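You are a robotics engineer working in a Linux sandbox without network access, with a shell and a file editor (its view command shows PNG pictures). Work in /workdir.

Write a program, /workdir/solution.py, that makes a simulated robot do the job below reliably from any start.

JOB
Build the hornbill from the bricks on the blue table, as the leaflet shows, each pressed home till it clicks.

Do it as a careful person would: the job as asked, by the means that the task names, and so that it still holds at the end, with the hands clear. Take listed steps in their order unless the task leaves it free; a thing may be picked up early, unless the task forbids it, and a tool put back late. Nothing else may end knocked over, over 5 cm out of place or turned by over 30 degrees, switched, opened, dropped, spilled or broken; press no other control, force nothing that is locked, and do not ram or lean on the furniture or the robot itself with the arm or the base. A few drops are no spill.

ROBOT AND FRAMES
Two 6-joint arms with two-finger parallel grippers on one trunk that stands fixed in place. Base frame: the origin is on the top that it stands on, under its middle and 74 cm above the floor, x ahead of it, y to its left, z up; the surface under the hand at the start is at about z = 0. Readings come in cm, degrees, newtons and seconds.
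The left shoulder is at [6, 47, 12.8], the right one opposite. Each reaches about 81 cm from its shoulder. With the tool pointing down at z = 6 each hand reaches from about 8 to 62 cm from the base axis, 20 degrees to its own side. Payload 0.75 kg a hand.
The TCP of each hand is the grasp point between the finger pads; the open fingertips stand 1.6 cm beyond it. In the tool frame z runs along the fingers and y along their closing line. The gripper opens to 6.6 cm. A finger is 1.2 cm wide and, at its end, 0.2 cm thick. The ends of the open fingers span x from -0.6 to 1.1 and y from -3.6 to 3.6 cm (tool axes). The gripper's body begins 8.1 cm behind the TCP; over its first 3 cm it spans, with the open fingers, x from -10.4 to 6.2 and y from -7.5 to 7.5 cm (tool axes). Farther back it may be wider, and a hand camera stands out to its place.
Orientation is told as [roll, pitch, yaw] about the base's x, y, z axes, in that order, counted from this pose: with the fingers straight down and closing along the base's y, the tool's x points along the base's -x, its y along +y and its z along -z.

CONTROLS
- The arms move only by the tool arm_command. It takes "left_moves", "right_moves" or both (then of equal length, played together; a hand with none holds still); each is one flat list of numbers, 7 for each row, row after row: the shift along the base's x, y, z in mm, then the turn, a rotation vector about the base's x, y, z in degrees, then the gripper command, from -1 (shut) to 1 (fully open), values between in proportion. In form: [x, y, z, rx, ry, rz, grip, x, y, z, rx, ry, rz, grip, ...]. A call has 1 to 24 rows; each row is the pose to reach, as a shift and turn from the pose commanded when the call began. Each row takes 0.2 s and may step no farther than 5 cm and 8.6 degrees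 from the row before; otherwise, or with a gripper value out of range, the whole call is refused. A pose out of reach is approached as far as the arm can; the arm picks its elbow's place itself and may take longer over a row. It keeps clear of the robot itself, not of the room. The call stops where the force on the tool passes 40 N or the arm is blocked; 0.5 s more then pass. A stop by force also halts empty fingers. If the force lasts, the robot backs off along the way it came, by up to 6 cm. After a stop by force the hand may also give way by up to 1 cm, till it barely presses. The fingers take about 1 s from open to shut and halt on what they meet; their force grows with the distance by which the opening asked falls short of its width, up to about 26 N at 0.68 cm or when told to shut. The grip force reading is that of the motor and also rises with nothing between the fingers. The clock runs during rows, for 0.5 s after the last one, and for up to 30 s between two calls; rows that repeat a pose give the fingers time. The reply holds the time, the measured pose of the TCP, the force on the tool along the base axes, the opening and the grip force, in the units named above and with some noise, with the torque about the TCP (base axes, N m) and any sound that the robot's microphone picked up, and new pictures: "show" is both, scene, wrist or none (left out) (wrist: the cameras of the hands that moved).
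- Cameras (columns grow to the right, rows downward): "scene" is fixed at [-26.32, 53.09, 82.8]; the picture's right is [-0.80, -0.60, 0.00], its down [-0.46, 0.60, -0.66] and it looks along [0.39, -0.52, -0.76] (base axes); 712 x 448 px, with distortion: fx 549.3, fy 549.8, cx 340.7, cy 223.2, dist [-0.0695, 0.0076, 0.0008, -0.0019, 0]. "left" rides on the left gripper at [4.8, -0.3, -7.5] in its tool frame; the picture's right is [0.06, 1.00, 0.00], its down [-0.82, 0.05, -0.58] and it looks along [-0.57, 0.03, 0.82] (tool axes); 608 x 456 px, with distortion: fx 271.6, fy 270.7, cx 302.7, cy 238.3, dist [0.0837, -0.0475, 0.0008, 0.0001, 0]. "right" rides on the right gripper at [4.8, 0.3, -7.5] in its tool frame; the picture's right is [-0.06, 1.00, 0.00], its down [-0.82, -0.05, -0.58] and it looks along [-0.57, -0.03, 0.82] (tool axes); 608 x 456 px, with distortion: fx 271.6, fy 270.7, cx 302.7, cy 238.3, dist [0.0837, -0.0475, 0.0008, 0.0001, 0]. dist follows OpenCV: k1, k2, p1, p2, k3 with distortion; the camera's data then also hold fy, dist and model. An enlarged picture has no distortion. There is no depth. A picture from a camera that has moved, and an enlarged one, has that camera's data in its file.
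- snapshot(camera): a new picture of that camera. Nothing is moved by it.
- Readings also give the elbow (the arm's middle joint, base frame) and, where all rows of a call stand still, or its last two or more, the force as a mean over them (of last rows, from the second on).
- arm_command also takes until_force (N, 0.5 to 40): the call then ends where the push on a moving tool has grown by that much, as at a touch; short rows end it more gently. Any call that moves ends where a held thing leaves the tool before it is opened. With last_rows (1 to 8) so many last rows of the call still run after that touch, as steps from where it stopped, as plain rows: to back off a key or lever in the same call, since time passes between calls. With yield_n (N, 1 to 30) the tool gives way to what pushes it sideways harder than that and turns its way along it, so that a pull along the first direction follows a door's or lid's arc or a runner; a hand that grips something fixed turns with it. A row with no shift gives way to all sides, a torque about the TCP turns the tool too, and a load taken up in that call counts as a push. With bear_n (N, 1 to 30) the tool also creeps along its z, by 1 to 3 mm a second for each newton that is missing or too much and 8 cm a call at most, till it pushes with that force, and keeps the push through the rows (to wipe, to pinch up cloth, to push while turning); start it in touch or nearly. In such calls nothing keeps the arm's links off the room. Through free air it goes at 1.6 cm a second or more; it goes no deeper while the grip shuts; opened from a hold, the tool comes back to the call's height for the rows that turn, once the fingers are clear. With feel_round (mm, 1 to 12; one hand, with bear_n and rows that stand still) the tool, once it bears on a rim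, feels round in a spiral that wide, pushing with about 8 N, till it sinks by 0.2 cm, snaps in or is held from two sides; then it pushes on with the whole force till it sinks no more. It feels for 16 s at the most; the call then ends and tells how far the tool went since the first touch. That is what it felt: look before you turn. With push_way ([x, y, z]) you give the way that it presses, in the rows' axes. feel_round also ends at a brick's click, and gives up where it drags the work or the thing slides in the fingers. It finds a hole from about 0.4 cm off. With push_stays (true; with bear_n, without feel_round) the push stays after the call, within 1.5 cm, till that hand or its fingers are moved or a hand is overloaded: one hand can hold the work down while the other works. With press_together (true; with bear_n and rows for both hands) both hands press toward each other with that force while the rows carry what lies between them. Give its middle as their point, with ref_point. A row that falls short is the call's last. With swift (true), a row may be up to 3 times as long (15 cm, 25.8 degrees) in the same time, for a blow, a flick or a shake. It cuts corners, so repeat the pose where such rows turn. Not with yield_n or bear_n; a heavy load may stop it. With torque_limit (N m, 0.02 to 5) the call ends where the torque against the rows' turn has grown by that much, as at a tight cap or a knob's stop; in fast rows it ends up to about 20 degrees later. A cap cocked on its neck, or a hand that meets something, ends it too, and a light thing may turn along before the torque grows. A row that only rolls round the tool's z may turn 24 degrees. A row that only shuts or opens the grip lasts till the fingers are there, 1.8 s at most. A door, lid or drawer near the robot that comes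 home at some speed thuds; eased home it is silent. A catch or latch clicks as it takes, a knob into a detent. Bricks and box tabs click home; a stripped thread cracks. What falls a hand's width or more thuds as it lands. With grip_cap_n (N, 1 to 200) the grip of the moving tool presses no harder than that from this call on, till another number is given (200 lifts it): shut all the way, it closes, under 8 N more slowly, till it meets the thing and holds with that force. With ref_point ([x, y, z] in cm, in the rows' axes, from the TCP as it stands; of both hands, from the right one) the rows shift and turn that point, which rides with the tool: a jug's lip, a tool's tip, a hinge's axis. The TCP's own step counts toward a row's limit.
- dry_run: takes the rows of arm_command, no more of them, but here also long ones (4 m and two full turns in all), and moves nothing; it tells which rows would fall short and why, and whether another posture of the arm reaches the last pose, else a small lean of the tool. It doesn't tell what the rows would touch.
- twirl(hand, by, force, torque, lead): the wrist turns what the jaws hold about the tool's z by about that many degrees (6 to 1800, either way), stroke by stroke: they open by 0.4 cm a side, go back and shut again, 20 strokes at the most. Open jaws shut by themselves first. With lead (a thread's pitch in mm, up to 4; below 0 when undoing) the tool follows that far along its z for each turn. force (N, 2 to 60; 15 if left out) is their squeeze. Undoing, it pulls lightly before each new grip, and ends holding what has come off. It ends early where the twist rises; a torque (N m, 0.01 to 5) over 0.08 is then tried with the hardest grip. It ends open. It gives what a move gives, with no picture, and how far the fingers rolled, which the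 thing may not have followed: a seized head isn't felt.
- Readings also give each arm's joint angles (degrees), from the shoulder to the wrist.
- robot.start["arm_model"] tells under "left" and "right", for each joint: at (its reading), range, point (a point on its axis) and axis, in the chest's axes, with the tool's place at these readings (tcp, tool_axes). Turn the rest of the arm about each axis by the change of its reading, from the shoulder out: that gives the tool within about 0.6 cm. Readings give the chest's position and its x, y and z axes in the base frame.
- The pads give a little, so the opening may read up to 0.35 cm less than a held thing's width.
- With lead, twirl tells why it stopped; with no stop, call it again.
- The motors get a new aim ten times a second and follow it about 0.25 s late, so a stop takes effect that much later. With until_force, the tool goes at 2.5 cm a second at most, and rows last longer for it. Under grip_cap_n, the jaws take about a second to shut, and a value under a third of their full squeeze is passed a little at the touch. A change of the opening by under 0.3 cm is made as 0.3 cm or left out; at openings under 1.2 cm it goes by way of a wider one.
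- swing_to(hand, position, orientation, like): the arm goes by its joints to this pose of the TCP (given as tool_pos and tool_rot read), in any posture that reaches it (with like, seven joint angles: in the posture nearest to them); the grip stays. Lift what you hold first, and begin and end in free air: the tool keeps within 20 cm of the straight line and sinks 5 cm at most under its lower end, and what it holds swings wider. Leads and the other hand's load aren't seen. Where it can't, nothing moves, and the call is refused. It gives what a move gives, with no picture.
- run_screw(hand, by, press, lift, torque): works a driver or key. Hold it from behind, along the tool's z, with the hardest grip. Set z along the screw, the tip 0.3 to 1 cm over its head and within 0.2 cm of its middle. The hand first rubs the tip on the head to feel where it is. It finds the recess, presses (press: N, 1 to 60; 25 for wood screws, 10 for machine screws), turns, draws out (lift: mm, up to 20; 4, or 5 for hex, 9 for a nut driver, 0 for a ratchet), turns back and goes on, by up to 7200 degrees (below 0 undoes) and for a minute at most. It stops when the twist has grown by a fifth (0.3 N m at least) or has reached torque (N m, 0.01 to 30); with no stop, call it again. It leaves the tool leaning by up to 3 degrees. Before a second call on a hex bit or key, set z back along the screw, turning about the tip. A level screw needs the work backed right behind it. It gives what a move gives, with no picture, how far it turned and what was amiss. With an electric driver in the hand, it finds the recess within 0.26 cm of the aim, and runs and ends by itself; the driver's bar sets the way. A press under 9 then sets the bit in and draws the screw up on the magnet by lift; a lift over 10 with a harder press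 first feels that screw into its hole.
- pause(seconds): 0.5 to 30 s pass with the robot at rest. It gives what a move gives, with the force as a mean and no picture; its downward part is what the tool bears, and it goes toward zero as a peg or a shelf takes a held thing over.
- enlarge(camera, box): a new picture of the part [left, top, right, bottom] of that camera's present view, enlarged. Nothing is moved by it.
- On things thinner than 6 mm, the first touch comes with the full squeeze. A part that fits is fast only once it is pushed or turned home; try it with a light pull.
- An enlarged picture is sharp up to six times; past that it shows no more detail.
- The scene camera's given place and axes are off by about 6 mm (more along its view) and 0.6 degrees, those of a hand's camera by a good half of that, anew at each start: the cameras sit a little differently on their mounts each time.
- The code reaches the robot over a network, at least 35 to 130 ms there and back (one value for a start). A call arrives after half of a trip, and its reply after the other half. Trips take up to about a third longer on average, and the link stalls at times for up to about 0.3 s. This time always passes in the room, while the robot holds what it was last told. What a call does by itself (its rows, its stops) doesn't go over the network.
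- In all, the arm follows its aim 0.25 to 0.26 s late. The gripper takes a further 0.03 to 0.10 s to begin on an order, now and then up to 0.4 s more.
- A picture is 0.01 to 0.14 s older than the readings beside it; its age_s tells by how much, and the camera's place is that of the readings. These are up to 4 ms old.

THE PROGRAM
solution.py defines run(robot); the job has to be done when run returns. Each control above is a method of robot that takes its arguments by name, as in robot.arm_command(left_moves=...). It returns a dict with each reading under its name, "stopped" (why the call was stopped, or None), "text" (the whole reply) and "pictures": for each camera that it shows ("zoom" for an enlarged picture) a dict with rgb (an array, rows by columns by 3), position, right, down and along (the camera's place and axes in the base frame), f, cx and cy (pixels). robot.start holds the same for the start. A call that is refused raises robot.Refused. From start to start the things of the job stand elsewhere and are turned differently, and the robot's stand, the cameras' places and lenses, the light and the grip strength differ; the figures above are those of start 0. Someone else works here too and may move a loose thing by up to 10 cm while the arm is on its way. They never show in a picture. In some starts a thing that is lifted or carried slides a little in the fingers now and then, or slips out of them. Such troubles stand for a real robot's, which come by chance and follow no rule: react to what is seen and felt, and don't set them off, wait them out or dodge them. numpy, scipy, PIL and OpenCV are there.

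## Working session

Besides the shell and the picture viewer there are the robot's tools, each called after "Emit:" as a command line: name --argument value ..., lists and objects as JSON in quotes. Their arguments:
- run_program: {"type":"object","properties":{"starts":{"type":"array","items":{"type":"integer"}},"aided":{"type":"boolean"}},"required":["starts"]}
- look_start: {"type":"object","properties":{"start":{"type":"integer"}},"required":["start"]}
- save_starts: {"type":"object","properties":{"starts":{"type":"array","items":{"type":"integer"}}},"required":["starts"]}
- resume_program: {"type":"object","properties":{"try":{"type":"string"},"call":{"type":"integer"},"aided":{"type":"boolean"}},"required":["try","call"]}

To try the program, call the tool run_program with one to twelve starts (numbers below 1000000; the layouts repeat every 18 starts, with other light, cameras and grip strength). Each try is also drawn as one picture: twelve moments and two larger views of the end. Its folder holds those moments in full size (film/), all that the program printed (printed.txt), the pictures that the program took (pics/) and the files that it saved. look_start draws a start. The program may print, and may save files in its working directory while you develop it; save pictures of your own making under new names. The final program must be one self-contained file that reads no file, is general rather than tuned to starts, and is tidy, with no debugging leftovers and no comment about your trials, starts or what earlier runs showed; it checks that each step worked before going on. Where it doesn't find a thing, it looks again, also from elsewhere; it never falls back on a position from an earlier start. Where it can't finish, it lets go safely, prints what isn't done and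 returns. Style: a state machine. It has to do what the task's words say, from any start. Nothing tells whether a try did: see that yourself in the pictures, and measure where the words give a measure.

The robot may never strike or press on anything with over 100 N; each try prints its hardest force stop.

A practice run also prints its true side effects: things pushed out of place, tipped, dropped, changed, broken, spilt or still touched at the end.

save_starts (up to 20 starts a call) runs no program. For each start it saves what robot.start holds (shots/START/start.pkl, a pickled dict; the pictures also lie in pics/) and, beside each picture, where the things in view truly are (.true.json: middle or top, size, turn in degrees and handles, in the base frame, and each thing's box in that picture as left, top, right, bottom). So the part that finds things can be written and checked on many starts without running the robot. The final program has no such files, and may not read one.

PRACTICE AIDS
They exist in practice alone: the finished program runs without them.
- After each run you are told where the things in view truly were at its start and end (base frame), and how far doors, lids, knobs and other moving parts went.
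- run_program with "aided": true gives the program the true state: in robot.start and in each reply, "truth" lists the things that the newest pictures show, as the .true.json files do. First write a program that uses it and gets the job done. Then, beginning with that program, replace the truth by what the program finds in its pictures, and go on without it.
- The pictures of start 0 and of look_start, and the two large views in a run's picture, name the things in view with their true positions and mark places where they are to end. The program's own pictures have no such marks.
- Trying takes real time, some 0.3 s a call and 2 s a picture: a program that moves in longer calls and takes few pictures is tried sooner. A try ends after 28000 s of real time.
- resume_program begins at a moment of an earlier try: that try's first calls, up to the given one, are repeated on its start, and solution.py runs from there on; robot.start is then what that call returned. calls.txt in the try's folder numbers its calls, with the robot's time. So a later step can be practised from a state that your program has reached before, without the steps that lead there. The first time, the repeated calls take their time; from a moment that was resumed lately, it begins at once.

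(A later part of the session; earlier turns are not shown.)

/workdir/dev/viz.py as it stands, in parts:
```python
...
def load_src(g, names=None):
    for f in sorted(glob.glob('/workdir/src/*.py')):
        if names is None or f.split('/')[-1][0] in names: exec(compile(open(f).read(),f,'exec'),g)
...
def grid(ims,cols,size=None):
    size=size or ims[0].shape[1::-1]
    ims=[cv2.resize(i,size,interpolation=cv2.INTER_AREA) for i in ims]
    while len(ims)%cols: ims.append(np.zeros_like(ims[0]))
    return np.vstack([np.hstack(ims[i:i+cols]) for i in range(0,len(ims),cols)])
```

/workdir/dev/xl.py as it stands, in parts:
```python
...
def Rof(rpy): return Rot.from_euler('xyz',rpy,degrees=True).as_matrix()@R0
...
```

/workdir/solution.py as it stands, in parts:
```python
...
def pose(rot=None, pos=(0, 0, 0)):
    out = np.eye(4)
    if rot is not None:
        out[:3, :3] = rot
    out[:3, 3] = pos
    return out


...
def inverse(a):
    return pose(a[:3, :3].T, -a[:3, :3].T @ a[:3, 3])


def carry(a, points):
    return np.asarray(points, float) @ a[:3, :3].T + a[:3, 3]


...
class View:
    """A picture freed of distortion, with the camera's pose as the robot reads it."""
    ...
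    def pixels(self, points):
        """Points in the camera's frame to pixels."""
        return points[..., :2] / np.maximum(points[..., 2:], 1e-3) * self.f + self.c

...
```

Emit:
run_program --starts '[4]' --aided true

```text
start 4: the program ran to its end; ended at 160 s after 130 calls; force stops 1, the hardest at 40 N; side effects: hornbill is still touched; picture: runs/010_start4/film.png
truly, at the start (base frame, cm): green base plate middle [22.9, -11.5, 0.5], turned -110.0 degrees; brown two-by-four brick middle [33.6, -15.6, 1.2], turned 72.0 degrees; white two-by-two sloped brick middle [29.8, 1.0, 1.2], turned -139.0 degrees; white two-by-three brick middle [27.7, -40.0, 1.2], turned 31.0 degrees; black two-by-two sloped brick middle [19.0, 11.2, 1.2], turned 5.0 degrees; black two-by-two brick middle [22.1, 2.0, 1.2], turned 145.0 degrees; black two-by-two sloped brick middle [30.4, 12.0, 1.2], turned -51.0 degrees; black two-by-two brick middle [21.6, -33.0, 1.2], turned -25.0 degrees; yellow two-by-three sloped brick middle [5.1, -11.1, 1.2], turned 15.0 degrees; red two-by-two sloped brick middle [8.0, 26.3, 1.2], turned 12.0 degrees; leaflet middle [50.2, -4.7, 13.3], turned -90.0 degrees
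truly, at the end (base frame, cm): green base plate middle [21.8, -13.6, 0.5], turned -110.0 degrees; brown two-by-four brick middle [21.9, -13.6, 1.8], turned 70.0 degrees; white two-by-two sloped brick middle [29.8, 1.0, 1.2], turned -139.0 degrees; white two-by-three brick middle [27.7, -40.0, 1.2], turned 31.0 degrees; black two-by-two sloped brick middle [19.0, 11.2, 1.2], turned 5.0 degrees; black two-by-two brick middle [22.1, 2.0, 1.2], turned 145.0 degrees; black two-by-two sloped brick middle [30.4, 12.0, 1.2], turned -51.0 degrees; black two-by-two brick middle [21.6, -33.0, 1.2], turned -25.0 degrees; yellow two-by-three sloped brick middle [5.1, -11.1, 1.2], turned 15.0 degrees; red two-by-two sloped brick middle [8.0, 26.3, 1.2], turned 12.0 degrees; leaflet middle [50.2, -4.7, 13.3], turned -90.0 degrees
38  4.41 -0.11 -0.16  0.43] inh [-0.19 -2.54  1.11] pl [ 21.21 -14.1    0.11] F [0.8, 1.0, 2.1]
  d5 err [ 6.84  3.41  3.88 -0.14 -0.35  0.43] inh [-0.18 -2.58  1.12] pl [ 21.26 -14.04   0.1 ] F [0.9, -1.5, 14.3]
  d8 err [ 6.84  3.4   3.96 -0.11 -0.42  0.43] inh [-0.25 -2.53  1.32] pl [ 21.27 -14.02   0.1 ] F [-0.7, -3.2, 18.3]
top err [ 2.74  4.08  5.92 -0.14  1.94  0.14] inh [-0.24 -2.55  1.32] pl [ 21.11 -14.32   0.11] F [-0.4, -1.6, -2.9]
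OFF (0.05, 0) n=4 err [-0.62 -0.03  6.44  0.22 -0.27 -0.01] inh [-0.27 -2.52  1.35] pl [ 21.15 -14.29   0.14] F [1.1, 0.5, 2.6]
  d5 err [ 0.24 -0.02  3.09  0.41 -0.31  0.  ] inh [-0.26 -2.53  1.34] pl [ 21.11 -14.3    0.13] F [1.6, 1.2, 6.2]
  d8 err [ 0.27 -0.04  2.83  0.36 -0.44  0.01] inh [-0.25 -2.52  1.33] pl [ 21.12 -14.29   0.13] F [-0.1, -3.6, 12.2]
  more err [ 0.26 -0.02  2.57  0.32 -0.7  -0.01] inh [-0.27 -2.52  1.38] pl [ 21.16 -14.21   0.11] F [0.4, -2.5, 18.1]
  more err [ 0.28 -0.    2.39  0.29 -0.97 -0.05] inh [-0.28 -2.5   1.39] pl [ 21.22 -14.13   0.13] F [-0.8, -4.0, 20.1]
  more err [ 0.28 -0.04  0.23  0.22 -1.06 -0.02] inh [-0.31 -2.47  1.46] pl [ 21.24 -14.04   0.12] F [0.1, -3.3, 20.9]
  more err [ 0.33  0.   -0.07  0.28 -0.69 -0.02] inh [-0.42 -2.4   1.94] pl [ 21.24 -14.04   0.12] F [-1.6, -4.9, 22.4]
   >> ['heard: click'] ['stopped', 'text', 'heard', 'truth', 'pictures']
  more err [ 0.29 -0.03 -0.21  0.18 -0.29 -0.03] inh [-0.61 -2.27  2.49] pl [ 21.28 -14.     0.13] F [-1.7, -5.4, 29.3]
  more err [ 0.31 -0.03 -0.24  0.08 -0.3  -0.04] inh [-0.72 -2.22  2.9 ] pl [ 21.34 -13.86   0.11] F [-3.1, -6.8, 32.0]
  more err [ 0.31 -0.03 -0.22  0.13 -0.34 -0.02] inh [-0.83 -2.14  3.27] pl [ 21.39 -13.76   0.11] F [-3.2, -8.0, 34.6]
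  more err [ 0.29 -0.03 -0.23  0.12 -0.26 -0.04] inh [-0.99 -1.99  3.72] pl [ 21.46 -13.63   0.11] F [-3.1, -8.1, 38.2]
  more err [ 0.29 -0.02 -0.21  0.14 -0.28  0.04] inh [-1.1  -1.78  4.01] pl [ 21.5  -13.56   0.13] F [-2.6, -8.0, 38.0]
   >> ['stopped in row 3 (right hand): the force on the tool passed its limit at 40 N (the readings are from after the stop); the commanded pose is now the measured one'] ['stopped', 'text', 'stops so far', 'stopped in row 3 (right hand)', 'truth', 'pictures']
  more err [ 0.3  -0.01 -0.19  0.07 -0.33  0.  ] inh [-1.2  -1.57  4.22] pl [ 21.54 -13.51   0.16] F [-1.0, 0.8, 1.5]
stopped in row 3 (right hand): the force on the tool passed its limit at 40 N (the readings are from after the stop); the commanded pose is now the measured one
```

```bash
cd /workdir; cut -c1-330 $(ls -d runs/*|tail -1)/printed.txt | head -30
```

```text
cal [-0.31 -0.02  0.86] 0.9675694207064194
pick 0.89 [ -0.56  -3.78 -43.62   2.01   1.1   -1.86]
pick 0.91 [  0.76   1.51 -29.73  -0.17   0.19   0.36]
pick 0.91 [  1.01   0.21 -26.86   0.03  -0.08  -0.21]
down 0.89 [-0.19 -0.38 -8.65  0.   -0.05 -0.18]
closed t 17.1 [33.51, -15.25, 2.49] [1.8, -1.2, 69.8] F [-0.7, -0.8, 5.9] gap 3.05 33.0 
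lifted t 18.1 [33.19, -15.56, 7.04] [2.6, 0.6, 69.8] F [0.3, -0.8, -3.0] gap 3.05 32.9 
held 0.89 [ 0.36 -0.04 -7.91 -0.08  0.12  0.06]
 err [ 1.03 -5.76 41.54 -2.45 -0.28  1.38] inh [-0.02  0.03  0.03] pl [ 22.3  -11.27   0.12] F [3.2, 4.4, 0.0]
top err [ 0.16  1.33 14.43  0.15  0.12  0.46] inh [-0.   -0.11  0.21] pl [ 22.46 -11.32   0.11] F [-0.3, 1.1, 1.7]
OFF (0.3, 0) n=2 err [ 3.12 -0.11  6.42  0.05 -0.45  0.28] inh [-0.03 -0.01  0.16] pl [ 22.47 -11.36   0.13] F [1.2, 1.6, 2.5]
  d5 err [ 2.96  0.09  3.9   0.14 -0.22  0.23] inh [-0.08 -0.    0.35] pl [ 22.49 -11.36   0.12] F [1.4, 1.2, 10.8]
  d8 err [ 2.97  0.12  3.95  0.07 -0.34  0.22] inh [-0.1  -0.    0.48] pl [ 22.49 -11.36   0.1 ] F [0.3, -1.3, 16.0]
top err [-0.46  0.4   5.07  0.34  1.77  0.28] inh [-0.1   0.05  0.44] pl [ 22.28 -11.73   0.13] F [-0.4, -1.3, -3.6]
OFF (0.2, 0) n=2 err [ 2.09 -0.18  6.8   0.15 -0.08  0.07] inh [-0.11 -0.04  0.54] pl [ 22.26 -11.76   0.13] F [0.5, 1.7, 2.3]
  d5 err [ 1.94  0.26  3.92  0.23 -0.16  0.06] inh [-0.11 -0.02  0.53] pl [ 22.32 -11.69   0.11] F [0.7, 0.0, 9.8]
  d8 err [ 1.94  0.32  3.94  0.24 -0.09  0.1 ] inh [-0.16  0.03  0.69] pl [ 22.33 -11.66   0.11] F [-0.6, -2.3, 16.8]
top err [-1.23  0.88  5.42  0.16  1.86 -0.12] inh [-0.14  0.03  0.65] pl [ 22.03 -12.07   0.13] F [0.5, -0.6, -3.9]
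OFF (0, 0.2) n=4 err [ 0.86  1.92  7.17 -0.15 -0.23 -0.11] inh [-0.16 -0.04  0.76] pl [ 22.03 -12.1    0.12] F [0.9, 1.2, 1.8]
  d5 err [ 1.34  2.77  3.92 -0.17 -0.38 -0.08] inh [-0.14 -0.09  0.75] pl [ 22.04 -12.12   0.11] F [0.5, -1.2, 9.2]
  d8 err [ 1.35  2.77  3.88 -0.11 -0.15 -0.12] inh [-0.18 -0.03  0.91] pl [ 22.05 -12.1    0.1 ] F [0.2, -2.0, 13.5]
top err [-3.52  3.21  7.77 -0.01  1.78 -0.03] inh [-0.19 -0.05  0.94] pl [ 21.88 -12.39   0.1 ] F [0.1, -1.0, -3.0]
OFF (0.15, 0) n=2 err [ 1.48 -0.55  6.88  0.23 -0.28  0.17] inh [-0.23  0.01  0.99] pl [ 21.86 -12.4    0.13] F [1.1, 0.3, 1.4]
  d5 err [ 1.61  0.29  4.02  0.21 -0.26  0.23] inh [-0.26  0.09  1.06] pl [ 21.89 -12.41   0.12] F [0.6, -2.1, 9.5]
  d8 err [ 1.67  0.29  3.94  0.14 -0.22  0.21] inh [-0.27  0.05  1.13] pl [ 21.89 -12.41   0.12] F [-0.2, -2.7, 16.1]
top err [-1.44  0.45  6.48  0.19  1.84  0.16] inh [-0.25  0.    1.15] pl [ 21.69 -12.78   0.1 ] F [0.5, -0.9, -3.0]
OFF (0, 0.15) n=2 err [0.6  1.26 6.4  0.33 0.13 0.21] inh [-0.27  0.05  1.16] pl [ 21.67 -12.8    0.13] F [1.5, 0.6, 2.0]
  d5 err [ 0.03  1.49  4.05  0.18 -0.06  0.16] inh [-0.25  0.02  1.12] pl [ 21.73 -12.72   0.12] F [0.1, -0.6, 9.8]
  d8 err [ 0.07  1.55  3.98  0.23 -0.31  0.05] inh [-0.26  0.03  1.13] pl [ 21.74 -12.66   0.1 ] F [0.8, -4.1, 14.9]
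top err [-2.38  1.88  6.71  0.42  1.92  0.13] inh [-0.26  0.04  1.11] pl [ 21.43 -13.14   0.13] F [0.0, -0.6, -3.3]
```

```bash
cd /workdir; cut -c1-200 $(ls -d runs/*|tail -1)/printed.txt | sed -n '31,37p'
```

```text
OFF (0.1, 0) n=4 err [ 1.27  0.45  6.35  0.14  0.2  -0.04] inh [-0.27  0.06  1.12] pl [ 21.43 -13.16   0.12] F [0.7, 0.4, 2.1]
  d5 err [ 1.65  0.56  4.06  0.17 -0.08 -0.02] inh [-0.26  0.09  1.07] pl [ 21.45 -13.12   0.12] F [1.4, 0.7, 10.1]
  d8 err [ 1.68  0.56  3.97  0.11 -0.24 -0.07] inh [-0.27  0.08  1.11] pl [ 21.47 -13.07   0.11] F [0.3, -1.3, 14.7]
top err [-2.82  0.91  7.1   0.33  1.86 -0.09] inh [-0.25  0.07  1.09] pl [ 21.28 -13.45   0.1 ] F [0.4, -0.8, -3.5]
OFF (0, 0.1) n=4 err [ 6.76  3.38  4.41 -0.11 -0.16  0.43] inh [-0.19 -2.54  1.11] pl [ 21.21 -14.1    0.11] F [0.8, 1.0, 2.1]
  d5 err [ 6.84  3.41  3.88 -0.14 -0.35  0.43] inh [-0.18 -2.58  1.12] pl [ 21.26 -14.04   0.1 ] F [0.9, -1.5, 14.3]
  d8 err [ 6.84  3.4   3.96 -0.11 -0.42  0.43] inh [-0.25 -2.53  1.32] pl [ 21.27 -14.02   0.1 ] F [-0.7, -3.2, 18.3]
```

```bash
cd /workdir
cd dev; cat > t5.py <<'EOF'
from viz import *
load_src(globals(),'ab'); exec(open('xl.py').read())
def feats(rgb):
    L=np.log(cv2.GaussianBlur(rgb.astype(np.float32),(0,0),.7)+8)
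    return np.dstack([L.mean(2),L[...,0]-L[...,2],L[...,1]-(L[...,0]+L[...,2])/2])
acc={}
for i in range(18):
    s=pickle.load(open(f'../shots/{i}/start.pkl','rb'))
    for c in('scene','left','right'):
        F=feats(s['pictures'][c]['rgb'])
        for o in json.load(open(f'../shots/{i}/pics/000_{c}.true.json'))['things']:
            l,t,r,b=o['box']; H,W=F.shape[:2]
            if l<12 or t<12 or r>W-12 or b>(H-12 if c=='scene' else 170) or o['name']=='leaflet': continue
            ring=np.concatenate([F[t-10:t-4,l-8:r+8].reshape(-1,3),F[b+4:b+10,l-8:r+8].reshape(-1,3),F[t:b,l-10:l-4].reshape(-1,3),F[t:b,r+4:r+10].reshape(-1,3)])
            if ring[:,0].std()>.15: continue
            bg=np.median(ring,0); w,h=(r-l)//4,(b-t)//4
            acc.setdefault((o['name'].split()[0],c=='scene'),[]).append(np.median(F[t+h:b-h,l+w:r-w].reshape(-1,3),0)-bg)
            acc.setdefault(('table',c=='scene'),[]).append(bg)
for k in sorted(acc):
    a=np.array(acc[k]); print(k,len(a),a.min(0),np.median(a,0),a.max(0))
# hand shape
ims=[]
for i,h in [(2,'left'),(9,'right'),(7,'right'),(1,'left'),(12,'right'),(6,'left')]:
    s=pickle.load(open(f'../shots/{i}/start.pkl','rb')); v=View(s['pictures']['scene'])
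    G=inverse(v.pose)@pose(Rof(s[h+'_tool_rot']),s[h+'_tool_pos'])@pose(pos=(.3,0,1.6))
    im=cv2.resize((255*(v.rgb[:,:,::-1]/255.)**.6).astype(np.uint8),None,fx=2,fy=2,interpolation=cv2.INTER_CUBIC)
    for (x0,x1,y,h0,h1),col in [((-4,3.5,10.3,10,13),(0,255,255)),((-12,-4,3,11,19),(0,0,255)),((3,6.2,1.5,7.8,11),(255,255,0)),((-3.3,2,7.5,4.4,10),(0,255,0))]:
        P=np.array([(a,b,-c) for a in(x0,x1) for b in(-y,y) for c in(h0,h1)]); u=(v.pixels(carry(G,P))*2).astype(int)
        for a in range(8):
            for b in(1,2,4):
                if a&b==0: cv2.line(im,tuple(u[a]),tuple(u[a|b]),col,1)
    c=(v.pixels(carry(G,[0,0,-10]))*2).astype(int); im=cv2.copyMakeBorder(im,200,200,200,200,0)
    ims.append(im[c[1]:c[1]+400,c[0]:c[0]+400])
cv2.imwrite('../v/a.png',grid(ims,3))
EOF
python3 t5.py
```

```text
Traceback (most recent call last):
  File "/workdir/dev/t5.py", line 12, in <module>
    l,t,r,b=o['box']; H,W=F.shape[:2]
            ~^^^^^^^
KeyError: 'box'
```

View /workdir/v/a.png

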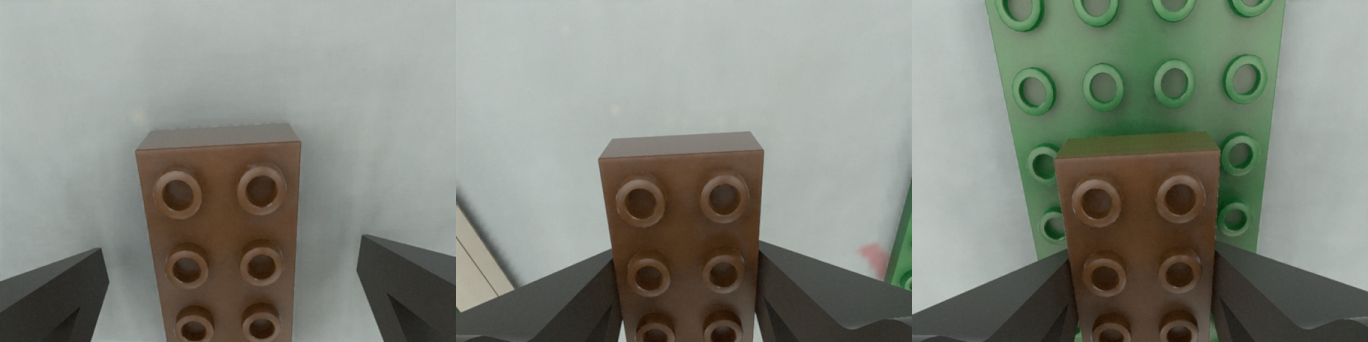

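```bash
cd /workdir; ls; ls dev src runs; cat src/a_geom.py
```

```text
dev
pics
runs
shots
solution.py
src
start0
v
dev:
e1.py
e2.py
e3.py
e4.py
e5.py
e6.py
t1.py
t2.py
t3.py
t4.py
t5.py
viz.py
xl.py
xl2.py
xl3.py
xl4.py

runs:
002_start4
003_start4
004_start4
005_start4
006_start4
007_start4
008_start4
009_start4
010_start4

src:
a_geom.py
b_fit.py
import cv2
import numpy as np
from scipy.spatial.transform import Rotation

# ----------------------------------------------------------------------------
# Poses (4 x 4 matrices, centimetres, degrees)
# ----------------------------------------------------------------------------

UP = np.array([0.0, 0.0, 1.0])
FINGERS_DOWN = np.diag([-1.0, 1.0, -1.0])


def pose(rot=None, pos=(0, 0, 0)):
    out = np.eye(4)
    if rot is not None:
        out[:3, :3] = rot
    out[:3, 3] = pos
    return out


def turn(vector):
    return Rotation.from_rotvec(np.asarray(vector, float), degrees=True).as_matrix()


def turn_vector(rot):
    return Rotation.from_matrix(rot[:3, :3]).as_rotvec(degrees=True)


def flat_pose(x, y, yaw, z=0.0):
    return pose(turn([0, 0, yaw]), (x, y, z))


def inverse(a):
    return pose(a[:3, :3].T, -a[:3, :3].T @ a[:3, 3])


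def carry(a, points):
    return np.asarray(points, float) @ a[:3, :3].T + a[:3, 3]


def yaw_of(a):
    return float(np.degrees(np.arctan2(a[1, 0], a[0, 0])))


def wrap(angle):
    return (angle + 180.0) % 360.0 - 180.0


def norm(vector):
    return float(np.linalg.norm(vector))


def unit(vector):
    vector = np.asarray(vector, float)
    return vector / np.maximum(np.linalg.norm(vector, axis=-1, keepdims=True), 1e-9)


def angle_between(a, b):
    return float(np.degrees(np.arccos(np.clip(unit(a) @ unit(b), -1, 1))))


def turn_onto(a, b):
    """The least rotation that takes direction a to direction b."""
    return turn(unit(np.cross(a, b)) * angle_between(a, b))


# ----------------------------------------------------------------------------
# The bricks
# ----------------------------------------------------------------------------

PITCH, BRICK_H, PLATE_H, LIP_H = 1.6, 1.92, 0.64, 0.66
STUD_R, HOLE_R, STUD_H, PLAY = 0.462, 0.296, 0.42, 0.02


class Solid:
    """A convex side profile (x, z) drawn out along y, with hollow studs on top."""

    def __init__(self, profile, half_width, studs=(), step=0.16):
        profile = np.array(profile, float)
        self.studs = np.array(studs, float).reshape(-1, 2)
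        self.top = profile[:, 1].max()
        self.half = np.array([np.abs(profile[:, 0]).max(), half_width])
        self.corners = np.array([(x, y, z) for x, z in profile for y in (-half_width, half_width)])
        self.middle = np.array([0, 0, self.top / 2])
        normals, offsets, lines = [(0, 1, 0), (0, -1, 0)], [half_width] * 2, []
        for (x0, z0), (x1, z1) in zip(profile, np.roll(profile, -1, axis=0)):
            normals.append(unit([z1 - z0, 0, x0 - x1]))
            offsets.append(normals[-1] @ (x0, 0, z0))
            lines.append(((x0, -half_width, z0), (x0, half_width, z0)))
            lines += [((x0, y, z0), (x1, y, z1)) for y in (-half_width, half_width)]
        self.normals, self.offsets = np.array(normals, float), np.array(offsets)
        points, tangents, kinds = [], [], []
        for a, b in np.array(lines):
            count = max(1, round(norm(b - a) / step))
            points.append(a + np.outer((np.arange(count) + 0.5) / count, b - a))
            tangents.append(np.tile(unit(b - a), (count, 1)))
            kinds.append(np.zeros(count, int))
        rims = ((STUD_R, STUD_H), (HOLE_R, STUD_H), (STUD_R, 0.0))
        for x, y in self.studs:
            for kind, (radius, z) in enumerate(rims, 1):
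                a = np.linspace(0, 2 * np.pi, round(2 * np.pi * radius / step), endpoint=False)
                points.append(np.c_[x + radius * np.cos(a), y + radius * np.sin(a), 0 * a + self.top + z])
                tangents.append(np.c_[-np.sin(a), np.cos(a), 0 * a])
                kinds.append(np.full(len(a), kind))
        self.points, self.tangents, self.kinds = map(np.concatenate, (points, tangents, kinds))

    def hides(self, points, eye, grow=-0.012):
        """Which points (in this solid's frame) it hides from the eye."""
        rays = eye - points
        room = self.offsets + grow - points @ self.normals.T
        rate = rays @ self.normals.T
        rate[np.abs(rate) < 1e-9] = 1e-9
        t = room / rate
        hidden = np.where(rate < 0, t, 0).max(1).clip(0) < np.where(rate > 0, t, 1).min(1).clip(None, 1)
        if len(self.studs):
            rise = np.where(np.abs(rays[:, 2]) < 1e-9, 1e-9, rays[:, 2])
            ends = (np.array([[self.top], [self.top + STUD_H + grow]]) - points[:, 2]) / rise
            t0, t1 = ends.min(0).clip(0), ends.max(0).clip(None, 1)
            pick = np.flatnonzero((t0 < t1) & ~hidden)
            flat = rays[pick, None, :2]
            away = self.studs[None] - points[pick, None, :2]
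            t = (away * flat).sum(2) / np.maximum((flat ** 2).sum(2), 1e-9)
            t = np.clip(t, t0[pick, None], t1[pick, None])
            hidden[pick] = (((away - t[..., None] * flat) ** 2).sum(2) < (STUD_R + grow) ** 2).any(1)
        return hidden


def brick_solid(long, wide=2, height=BRICK_H, sloped=False):
    """Its origin is the middle of its foot; a slope falls toward +x from one row of studs."""
    x, y = long * PITCH / 2 - PLAY, wide * PITCH / 2 - PLAY
    top = [(x, LIP_H), (PITCH - x, height)] if sloped else [(x, height)]
    studs = [((i - (long - 1) / 2) * PITCH, (j - (wide - 1) / 2) * PITCH)
             for i in range(1 if sloped else long) for j in range(wide)]
    return Solid([(-x, 0), (x, 0), *top, (-x, height)], y, studs)
```

```bash
cd /workdir; cat src/b_fit.py; cat dev/viz.py dev/xl.py
```

```text
# ----------------------------------------------------------------------------
# Pictures, and fitting the edges of known solids to them
# ----------------------------------------------------------------------------

class View:
    """A picture freed of distortion, with the camera's pose as the robot reads it."""

    def __init__(self, picture):
        self.rgb = np.ascontiguousarray(picture["rgb"], np.uint8)
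        self.height, self.width = self.rgb.shape[:2]
        self.f = np.array([picture["f"], picture.get("fy", picture["f"])], float)
        self.c = np.array([picture["cx"], picture["cy"]], float)
        self.valid = np.ones(self.rgb.shape[:2], bool)
        if np.any(picture.get("dist", 0)):
            lens = np.array([[self.f[0], 0, self.c[0]], [0, self.f[1], self.c[1]], [0, 0, 1]])
            u, v = cv2.initUndistortRectifyMap(lens, np.array(picture["dist"], float), None, lens,
                                               (self.width, self.height), cv2.CV_32FC1)
            self.rgb = cv2.remap(self.rgb, u, v, cv2.INTER_CUBIC, borderMode=cv2.BORDER_REPLICATE)
            self.valid = (u >= 0) & (v >= 0) & (u <= self.width - 1) & (v <= self.height - 1)
        axes = np.array([picture["right"], picture["down"], picture["along"]], float).T
        self.pose = pose(Rotation.from_matrix(axes).as_matrix(), picture["position"])
        self._slopes = None

    def pixels(self, points):
        """Points in the camera's frame to pixels."""
        return points[..., :2] / np.maximum(points[..., 2:], 1e-3) * self.f + self.c

    def rays(self, pixels):
        flat = (np.asarray(pixels, float) - self.c) / self.f
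        return np.concatenate([flat, np.ones_like(flat[..., :1])], -1)

    def inside(self, pixels, margin=0):
        return ((pixels >= margin) & (pixels <= np.array([self.width, self.height]) - 1 - margin)).all(-1)

    def lookup(self, image, pixels):
        u = np.clip(np.rint(pixels[..., 0]), 0, self.width - 1).astype(int)
        v = np.clip(np.rint(pixels[..., 1]), 0, self.height - 1).astype(int)
        return image[v, u]

    def slopes(self):
        """The colour gradient as three planes (xx, xy, yy), in units of the picture's grain."""
        if self._slopes is None:
            tone = np.sqrt(cv2.GaussianBlur(self.rgb.astype(np.float32), (0, 0), 0.8) + 12)
            grey = tone.mean(2, keepdims=True)
            tone = np.concatenate([grey, 0.6 * (tone - grey)], 2)
            gx, gy = cv2.Scharr(tone, -1, 1, 0), cv2.Scharr(tone, -1, 0, 1)
            planes = np.dstack([(gx * gx).sum(2), (gx * gy).sum(2), (gy * gy).sum(2)])
            self._slopes = planes / max(np.percentile(planes[::3, ::3, 0] + planes[::3, ::3, 2], 45), 0.05)
        return self._slopes

    def edge_strength(self, pixels, normals):
        """How strong an edge with these normals is at these pixels (rows share a normal)."""
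        s = cv2.remap(self.slopes(), pixels.astype(np.float32), None, cv2.INTER_LINEAR)
        nx, ny = normals[:, :1], normals[:, 1:]
        across = s[..., 0] * nx * nx + 2 * s[..., 1] * nx * ny + s[..., 2] * ny * ny
        whole = s[..., 0] + s[..., 2] + 1e-6
        return np.sqrt(across.clip(0)) * (across / whole).clip(0, 1) ** 3


def visible_edges(view, parts, place, screens=(), usable=None):
    """Edge points and tangents (in the body's frame) that show when it lies at place.

    parts and screens list (solid, pose): parts in the body's frame, screens in the camera's.
    """
    points = np.concatenate([carry(at, solid.points) for solid, at in parts])
    tangents = np.concatenate([solid.tangents @ at[:3, :3].T for solid, at in parts])
    kinds = np.concatenate([solid.kinds for solid, _ in parts])
    seen = carry(place, points)
    pixels = view.pixels(seen)
    keep = (seen[:, 2] > 1) & view.inside(pixels, 3) & view.lookup(view.valid if usable is None else usable, pixels)
    blockers = [(solid, place @ at, -0.012) for solid, at in parts] + [(s, at, 0.06) for s, at in screens]
    for solid, at, grow in blockers:
        back = inverse(at)
        keep[keep] = ~solid.hides(carry(back, seen[keep]), back[:3, 3], grow)
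    return points[keep], tangents[keep], kinds[keep]


def edge_pixels(view, place, points, tangents):
    """Pixels, normals, and how each moves along its normal with the body's shift and turn."""
    seen = carry(place, points)
    pixels = view.pixels(seen)
    along = unit(view.pixels(seen + 0.01 * tangents @ place[:3, :3].T) - pixels)
    normals = np.c_[-along[:, 1], along[:, 0]]
    scaled = normals * view.f / seen[:, 2:]
    pull = np.c_[scaled, -(scaled * seen[:, :2]).sum(1) / seen[:, 2]] @ place[:3, :3]
    return pixels, normals, np.c_[pull, np.radians(np.cross(points, pull))]


def edge_support(view, place, points, tangents):
    """For each edge point, from 0 to 1, whether the picture has an edge right there."""
    if not len(points):
        return np.zeros(0)
    pixels, normals, _ = edge_pixels(view, place, points, tangents)
    offsets = np.array([-2.5, -0.8, 0, 0.8, 2.5])
    strength = view.edge_strength(pixels[:, None] + offsets[:, None] * normals[:, None], normals)
    here = strength[:, 1:4].max(1)
    ridge = (here / (strength[:, [0, 4]].max(1) + 1e-6)).clip(0, 1.2) / 1.2
    return here ** 2 / (here ** 2 + 2.5 ** 2) * ridge ** 2


def fit_edges(view, parts, place, slack, reach=(8, 4, 2.5), screens=(), usable=None, anchor=None):
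    """Refine a body's pose in the camera's frame.

    slack tells how far it may be from anchor: three shifts (cm) and three turns (degrees) in
    its own axes. reach lists the search widths in pixels. Gives the pose and the edges' support.
    """
    anchor = place if anchor is None else anchor
    stiffness = np.diag(1 / np.square(np.asarray(slack, float)))
    for width in reach:
        points, tangents, _ = visible_edges(view, parts, place, screens, usable)
        if len(points) < 12:
            return place, np.zeros(1)
        pixels, normals, rates = edge_pixels(view, place, points, tangents)
        offsets = np.arange(-np.ceil(1.6 * width) - 1, np.ceil(1.6 * width) + 1.1, 0.5)
        strength = view.edge_strength(pixels[:, None] + offsets[:, None] * normals[:, None], normals)
        before, here, after = strength[:, :-2], strength[:, 1:-1], strength[:, 2:]
        weight = np.where((here > before) & (here >= after), here ** 2 / (here ** 2 + 3.0 ** 2), 0)
        spots = offsets[1:-1] + 0.25 * (after - before) / np.maximum(2 * here - before - after, 1e-6)
        best = np.argsort(-weight, axis=1)[:, :8]
        weight, spots = np.take_along_axis(weight, best, 1), np.take_along_axis(spots, best, 1)
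        off = inverse(anchor) @ place
        off = np.r_[off[:3, 3], turn_vector(off)]
        step = np.zeros(6)
        for sigma in np.geomspace(0.6 * width, max(0.7, 0.2 * width), 10):
            misses = spots - (rates @ step)[:, None]
            votes = weight * np.exp(-0.5 * (misses / sigma) ** 2)
            total = votes.sum(1)
            miss = (votes * misses).sum(1) / (total + 1e-9)
            trust = total / (total + 0.25) / (6 * sigma ** 2)
            normal = (rates.T * trust) @ rates + stiffness
            step += np.linalg.solve(normal, rates.T @ (trust * miss) - stiffness @ (off + step))
        place = place @ pose(turn(step[3:]), step[:3])
    return place, edge_support(view, place, points, tangents)


def slide_search(view, parts, place, width, screens=(), usable=None, count=1):
    """Poses to which the body comes when its edges slide over the picture to where they fit."""
    points, tangents, _ = visible_edges(view, parts, place, screens, usable)
    if len(points) < 12:
        return []
    every = max(1, len(points) // 260)
    pixels, normals, _ = edge_pixels(view, place, points[::every], tangents[::every])
    stride = max(1.5, width / 20)
    line = np.arange(-width, width + 0.1, stride)
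    shifts = np.stack(np.meshgrid(line, line), -1).reshape(-1, 2)
    strength = view.edge_strength(pixels[:, None] + shifts[None], normals)
    score = (strength ** 2 / (strength ** 2 + 3.0 ** 2)).mean(0).reshape(len(line), -1).astype(np.float32)
    peaks = np.flatnonzero(score >= cv2.dilate(score, np.ones((5, 5))))
    peaks = peaks[np.argsort(-score.ravel()[peaks])[:count]]
    middle = carry(place, points.mean(0))
    moves = [view.rays(view.pixels(middle) + shifts[k]) * middle[2] - middle for k in peaks]
    return [(float(score.ravel()[k]), pose(pos=move) @ place) for k, move in zip(peaks, moves)]
import glob,pickle,time,sys,json
def load_src(g, names=None):
    for f in sorted(glob.glob('/workdir/src/*.py')):
        if names is None or f.split('/')[-1][0] in names: exec(compile(open(f).read(),f,'exec'),g)
import numpy as np, cv2
np.set_printoptions(precision=2, suppress=True, linewidth=170)
def draw(g,view,items,scale=2,usable=None,gamma=1.0,crop=None):
    im=view.rgb[:,:,::-1]
    if gamma!=1: im=(255*(im/255.)**gamma).astype(np.uint8)
    im=cv2.resize(im,None,fx=scale,fy=scale,interpolation=cv2.INTER_CUBIC)
    for it in items:
        parts,place=it[:2]; screens=it[2] if len(it)>2 else ()
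        p,t,k=g['visible_edges'](view,parts,place,screens,usable)
        if not len(p): continue
        sup=g['edge_support'](view,place,p,t)
        for (u,v),s in zip(view.pixels(g['carry'](place,p)),sup):
            cv2.circle(im,(int(((u+.5)*scale-.5)*16),int(((v+.5)*scale-.5)*16)),int(8*scale),(0,255,255) if s>.5 else (255,0,255),-1,cv2.LINE_AA,4)
    if crop: im=im[crop[1]*scale:crop[3]*scale,crop[0]*scale:crop[2]*scale]
    return im
def grid(ims,cols,size=None):
    size=size or ims[0].shape[1::-1]
    ims=[cv2.resize(i,size,interpolation=cv2.INTER_AREA) for i in ims]
    while len(ims)%cols: ims.append(np.zeros_like(ims[0]))
    return np.vstack([np.hstack(ims[i:i+cols]) for i in range(0,len(ims),cols)])
# quick experiment helpers
import numpy as np, cv2, pickle
from scipy.spatial.transform import Rotation as Rot
np.set_printoptions(precision=2, suppress=True, linewidth=170)
R0=np.diag([-1.,1,-1])
def Rof(rpy): return Rot.from_euler('xyz',rpy,degrees=True).as_matrix()@R0
def rpy(R): return Rot.from_matrix(R@R0).as_euler('xyz',degrees=True)
def rv(R): return Rot.from_matrix(R).as_rotvec(degrees=True)
class X:
    def __init__(s,robot):
        s.r=robot; s.last=robot.start; s.grip={'left':1.,'right':1.}; s.log=[]; s.truth=robot.start.get('truth')
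    def note(s,r,tag=''):
        if 'left_tool_pos' in r: s.last=r
        if r.get('truth'): s.truth=r['truth']
        s.log.append((tag,r)); return r
    def pos(s,h): return np.array(s.last[h+'_tool_pos'])
    def R(s,h): return Rof(s.last[h+'_tool_rot'])
    def rows(s,h,rows,tag='',**k):
        return s.note(s.r.arm_command(**{h+'_moves':[float(x) for r in rows for x in r]},**k),tag)
    def rel(s,h,d,w=(0,0,0),n=None,hold=0,tag='',**k):
        d=np.array(d,float);w=np.array(w,float)
        n=n or max(1,int(np.ceil(max(np.linalg.norm(d)/3.5,np.linalg.norm(w)/8))))
        rows=[[*(d*10*min(i,n)/n),*(w*min(i,n)/n),s.grip[h]] for i in range(1,n+1+hold)]
        return s.rows(h,rows,tag,**k)
    def goto(s,h,p,e,it=1,**k):
        for i in range(it):
            r=s.rel(h,np.array(p)-s.pos(h),rv(Rof(e)@s.R(h).T),**k)
        return r
    def st(s,h,tag=''):
        l=s.last
        print(tag,'t',l['time'],l[h+'_tool_pos'],l[h+'_tool_rot'],'F',l[h+'_wrist_force'],'gap',l[h+'_finger_gap'],l[h+'_grip_force'],l['stopped'] or '')
    def snap(s,c,tag):
        r=s.note(s.r.snapshot(camera=c),tag); cv2.imwrite(tag+'.png',r['pictures'][c]['rgb'][:,:,::-1]); return r
    def zoom(s,c,box,tag):
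        r=s.note(s.r.enlarge(camera=c,box=box),tag); cv2.imwrite(tag+'.png',r['pictures']['zoom']['rgb'][:,:,::-1]); return r
    def dump(s): pickle.dump(s.log,open('log.pkl','wb'))
```

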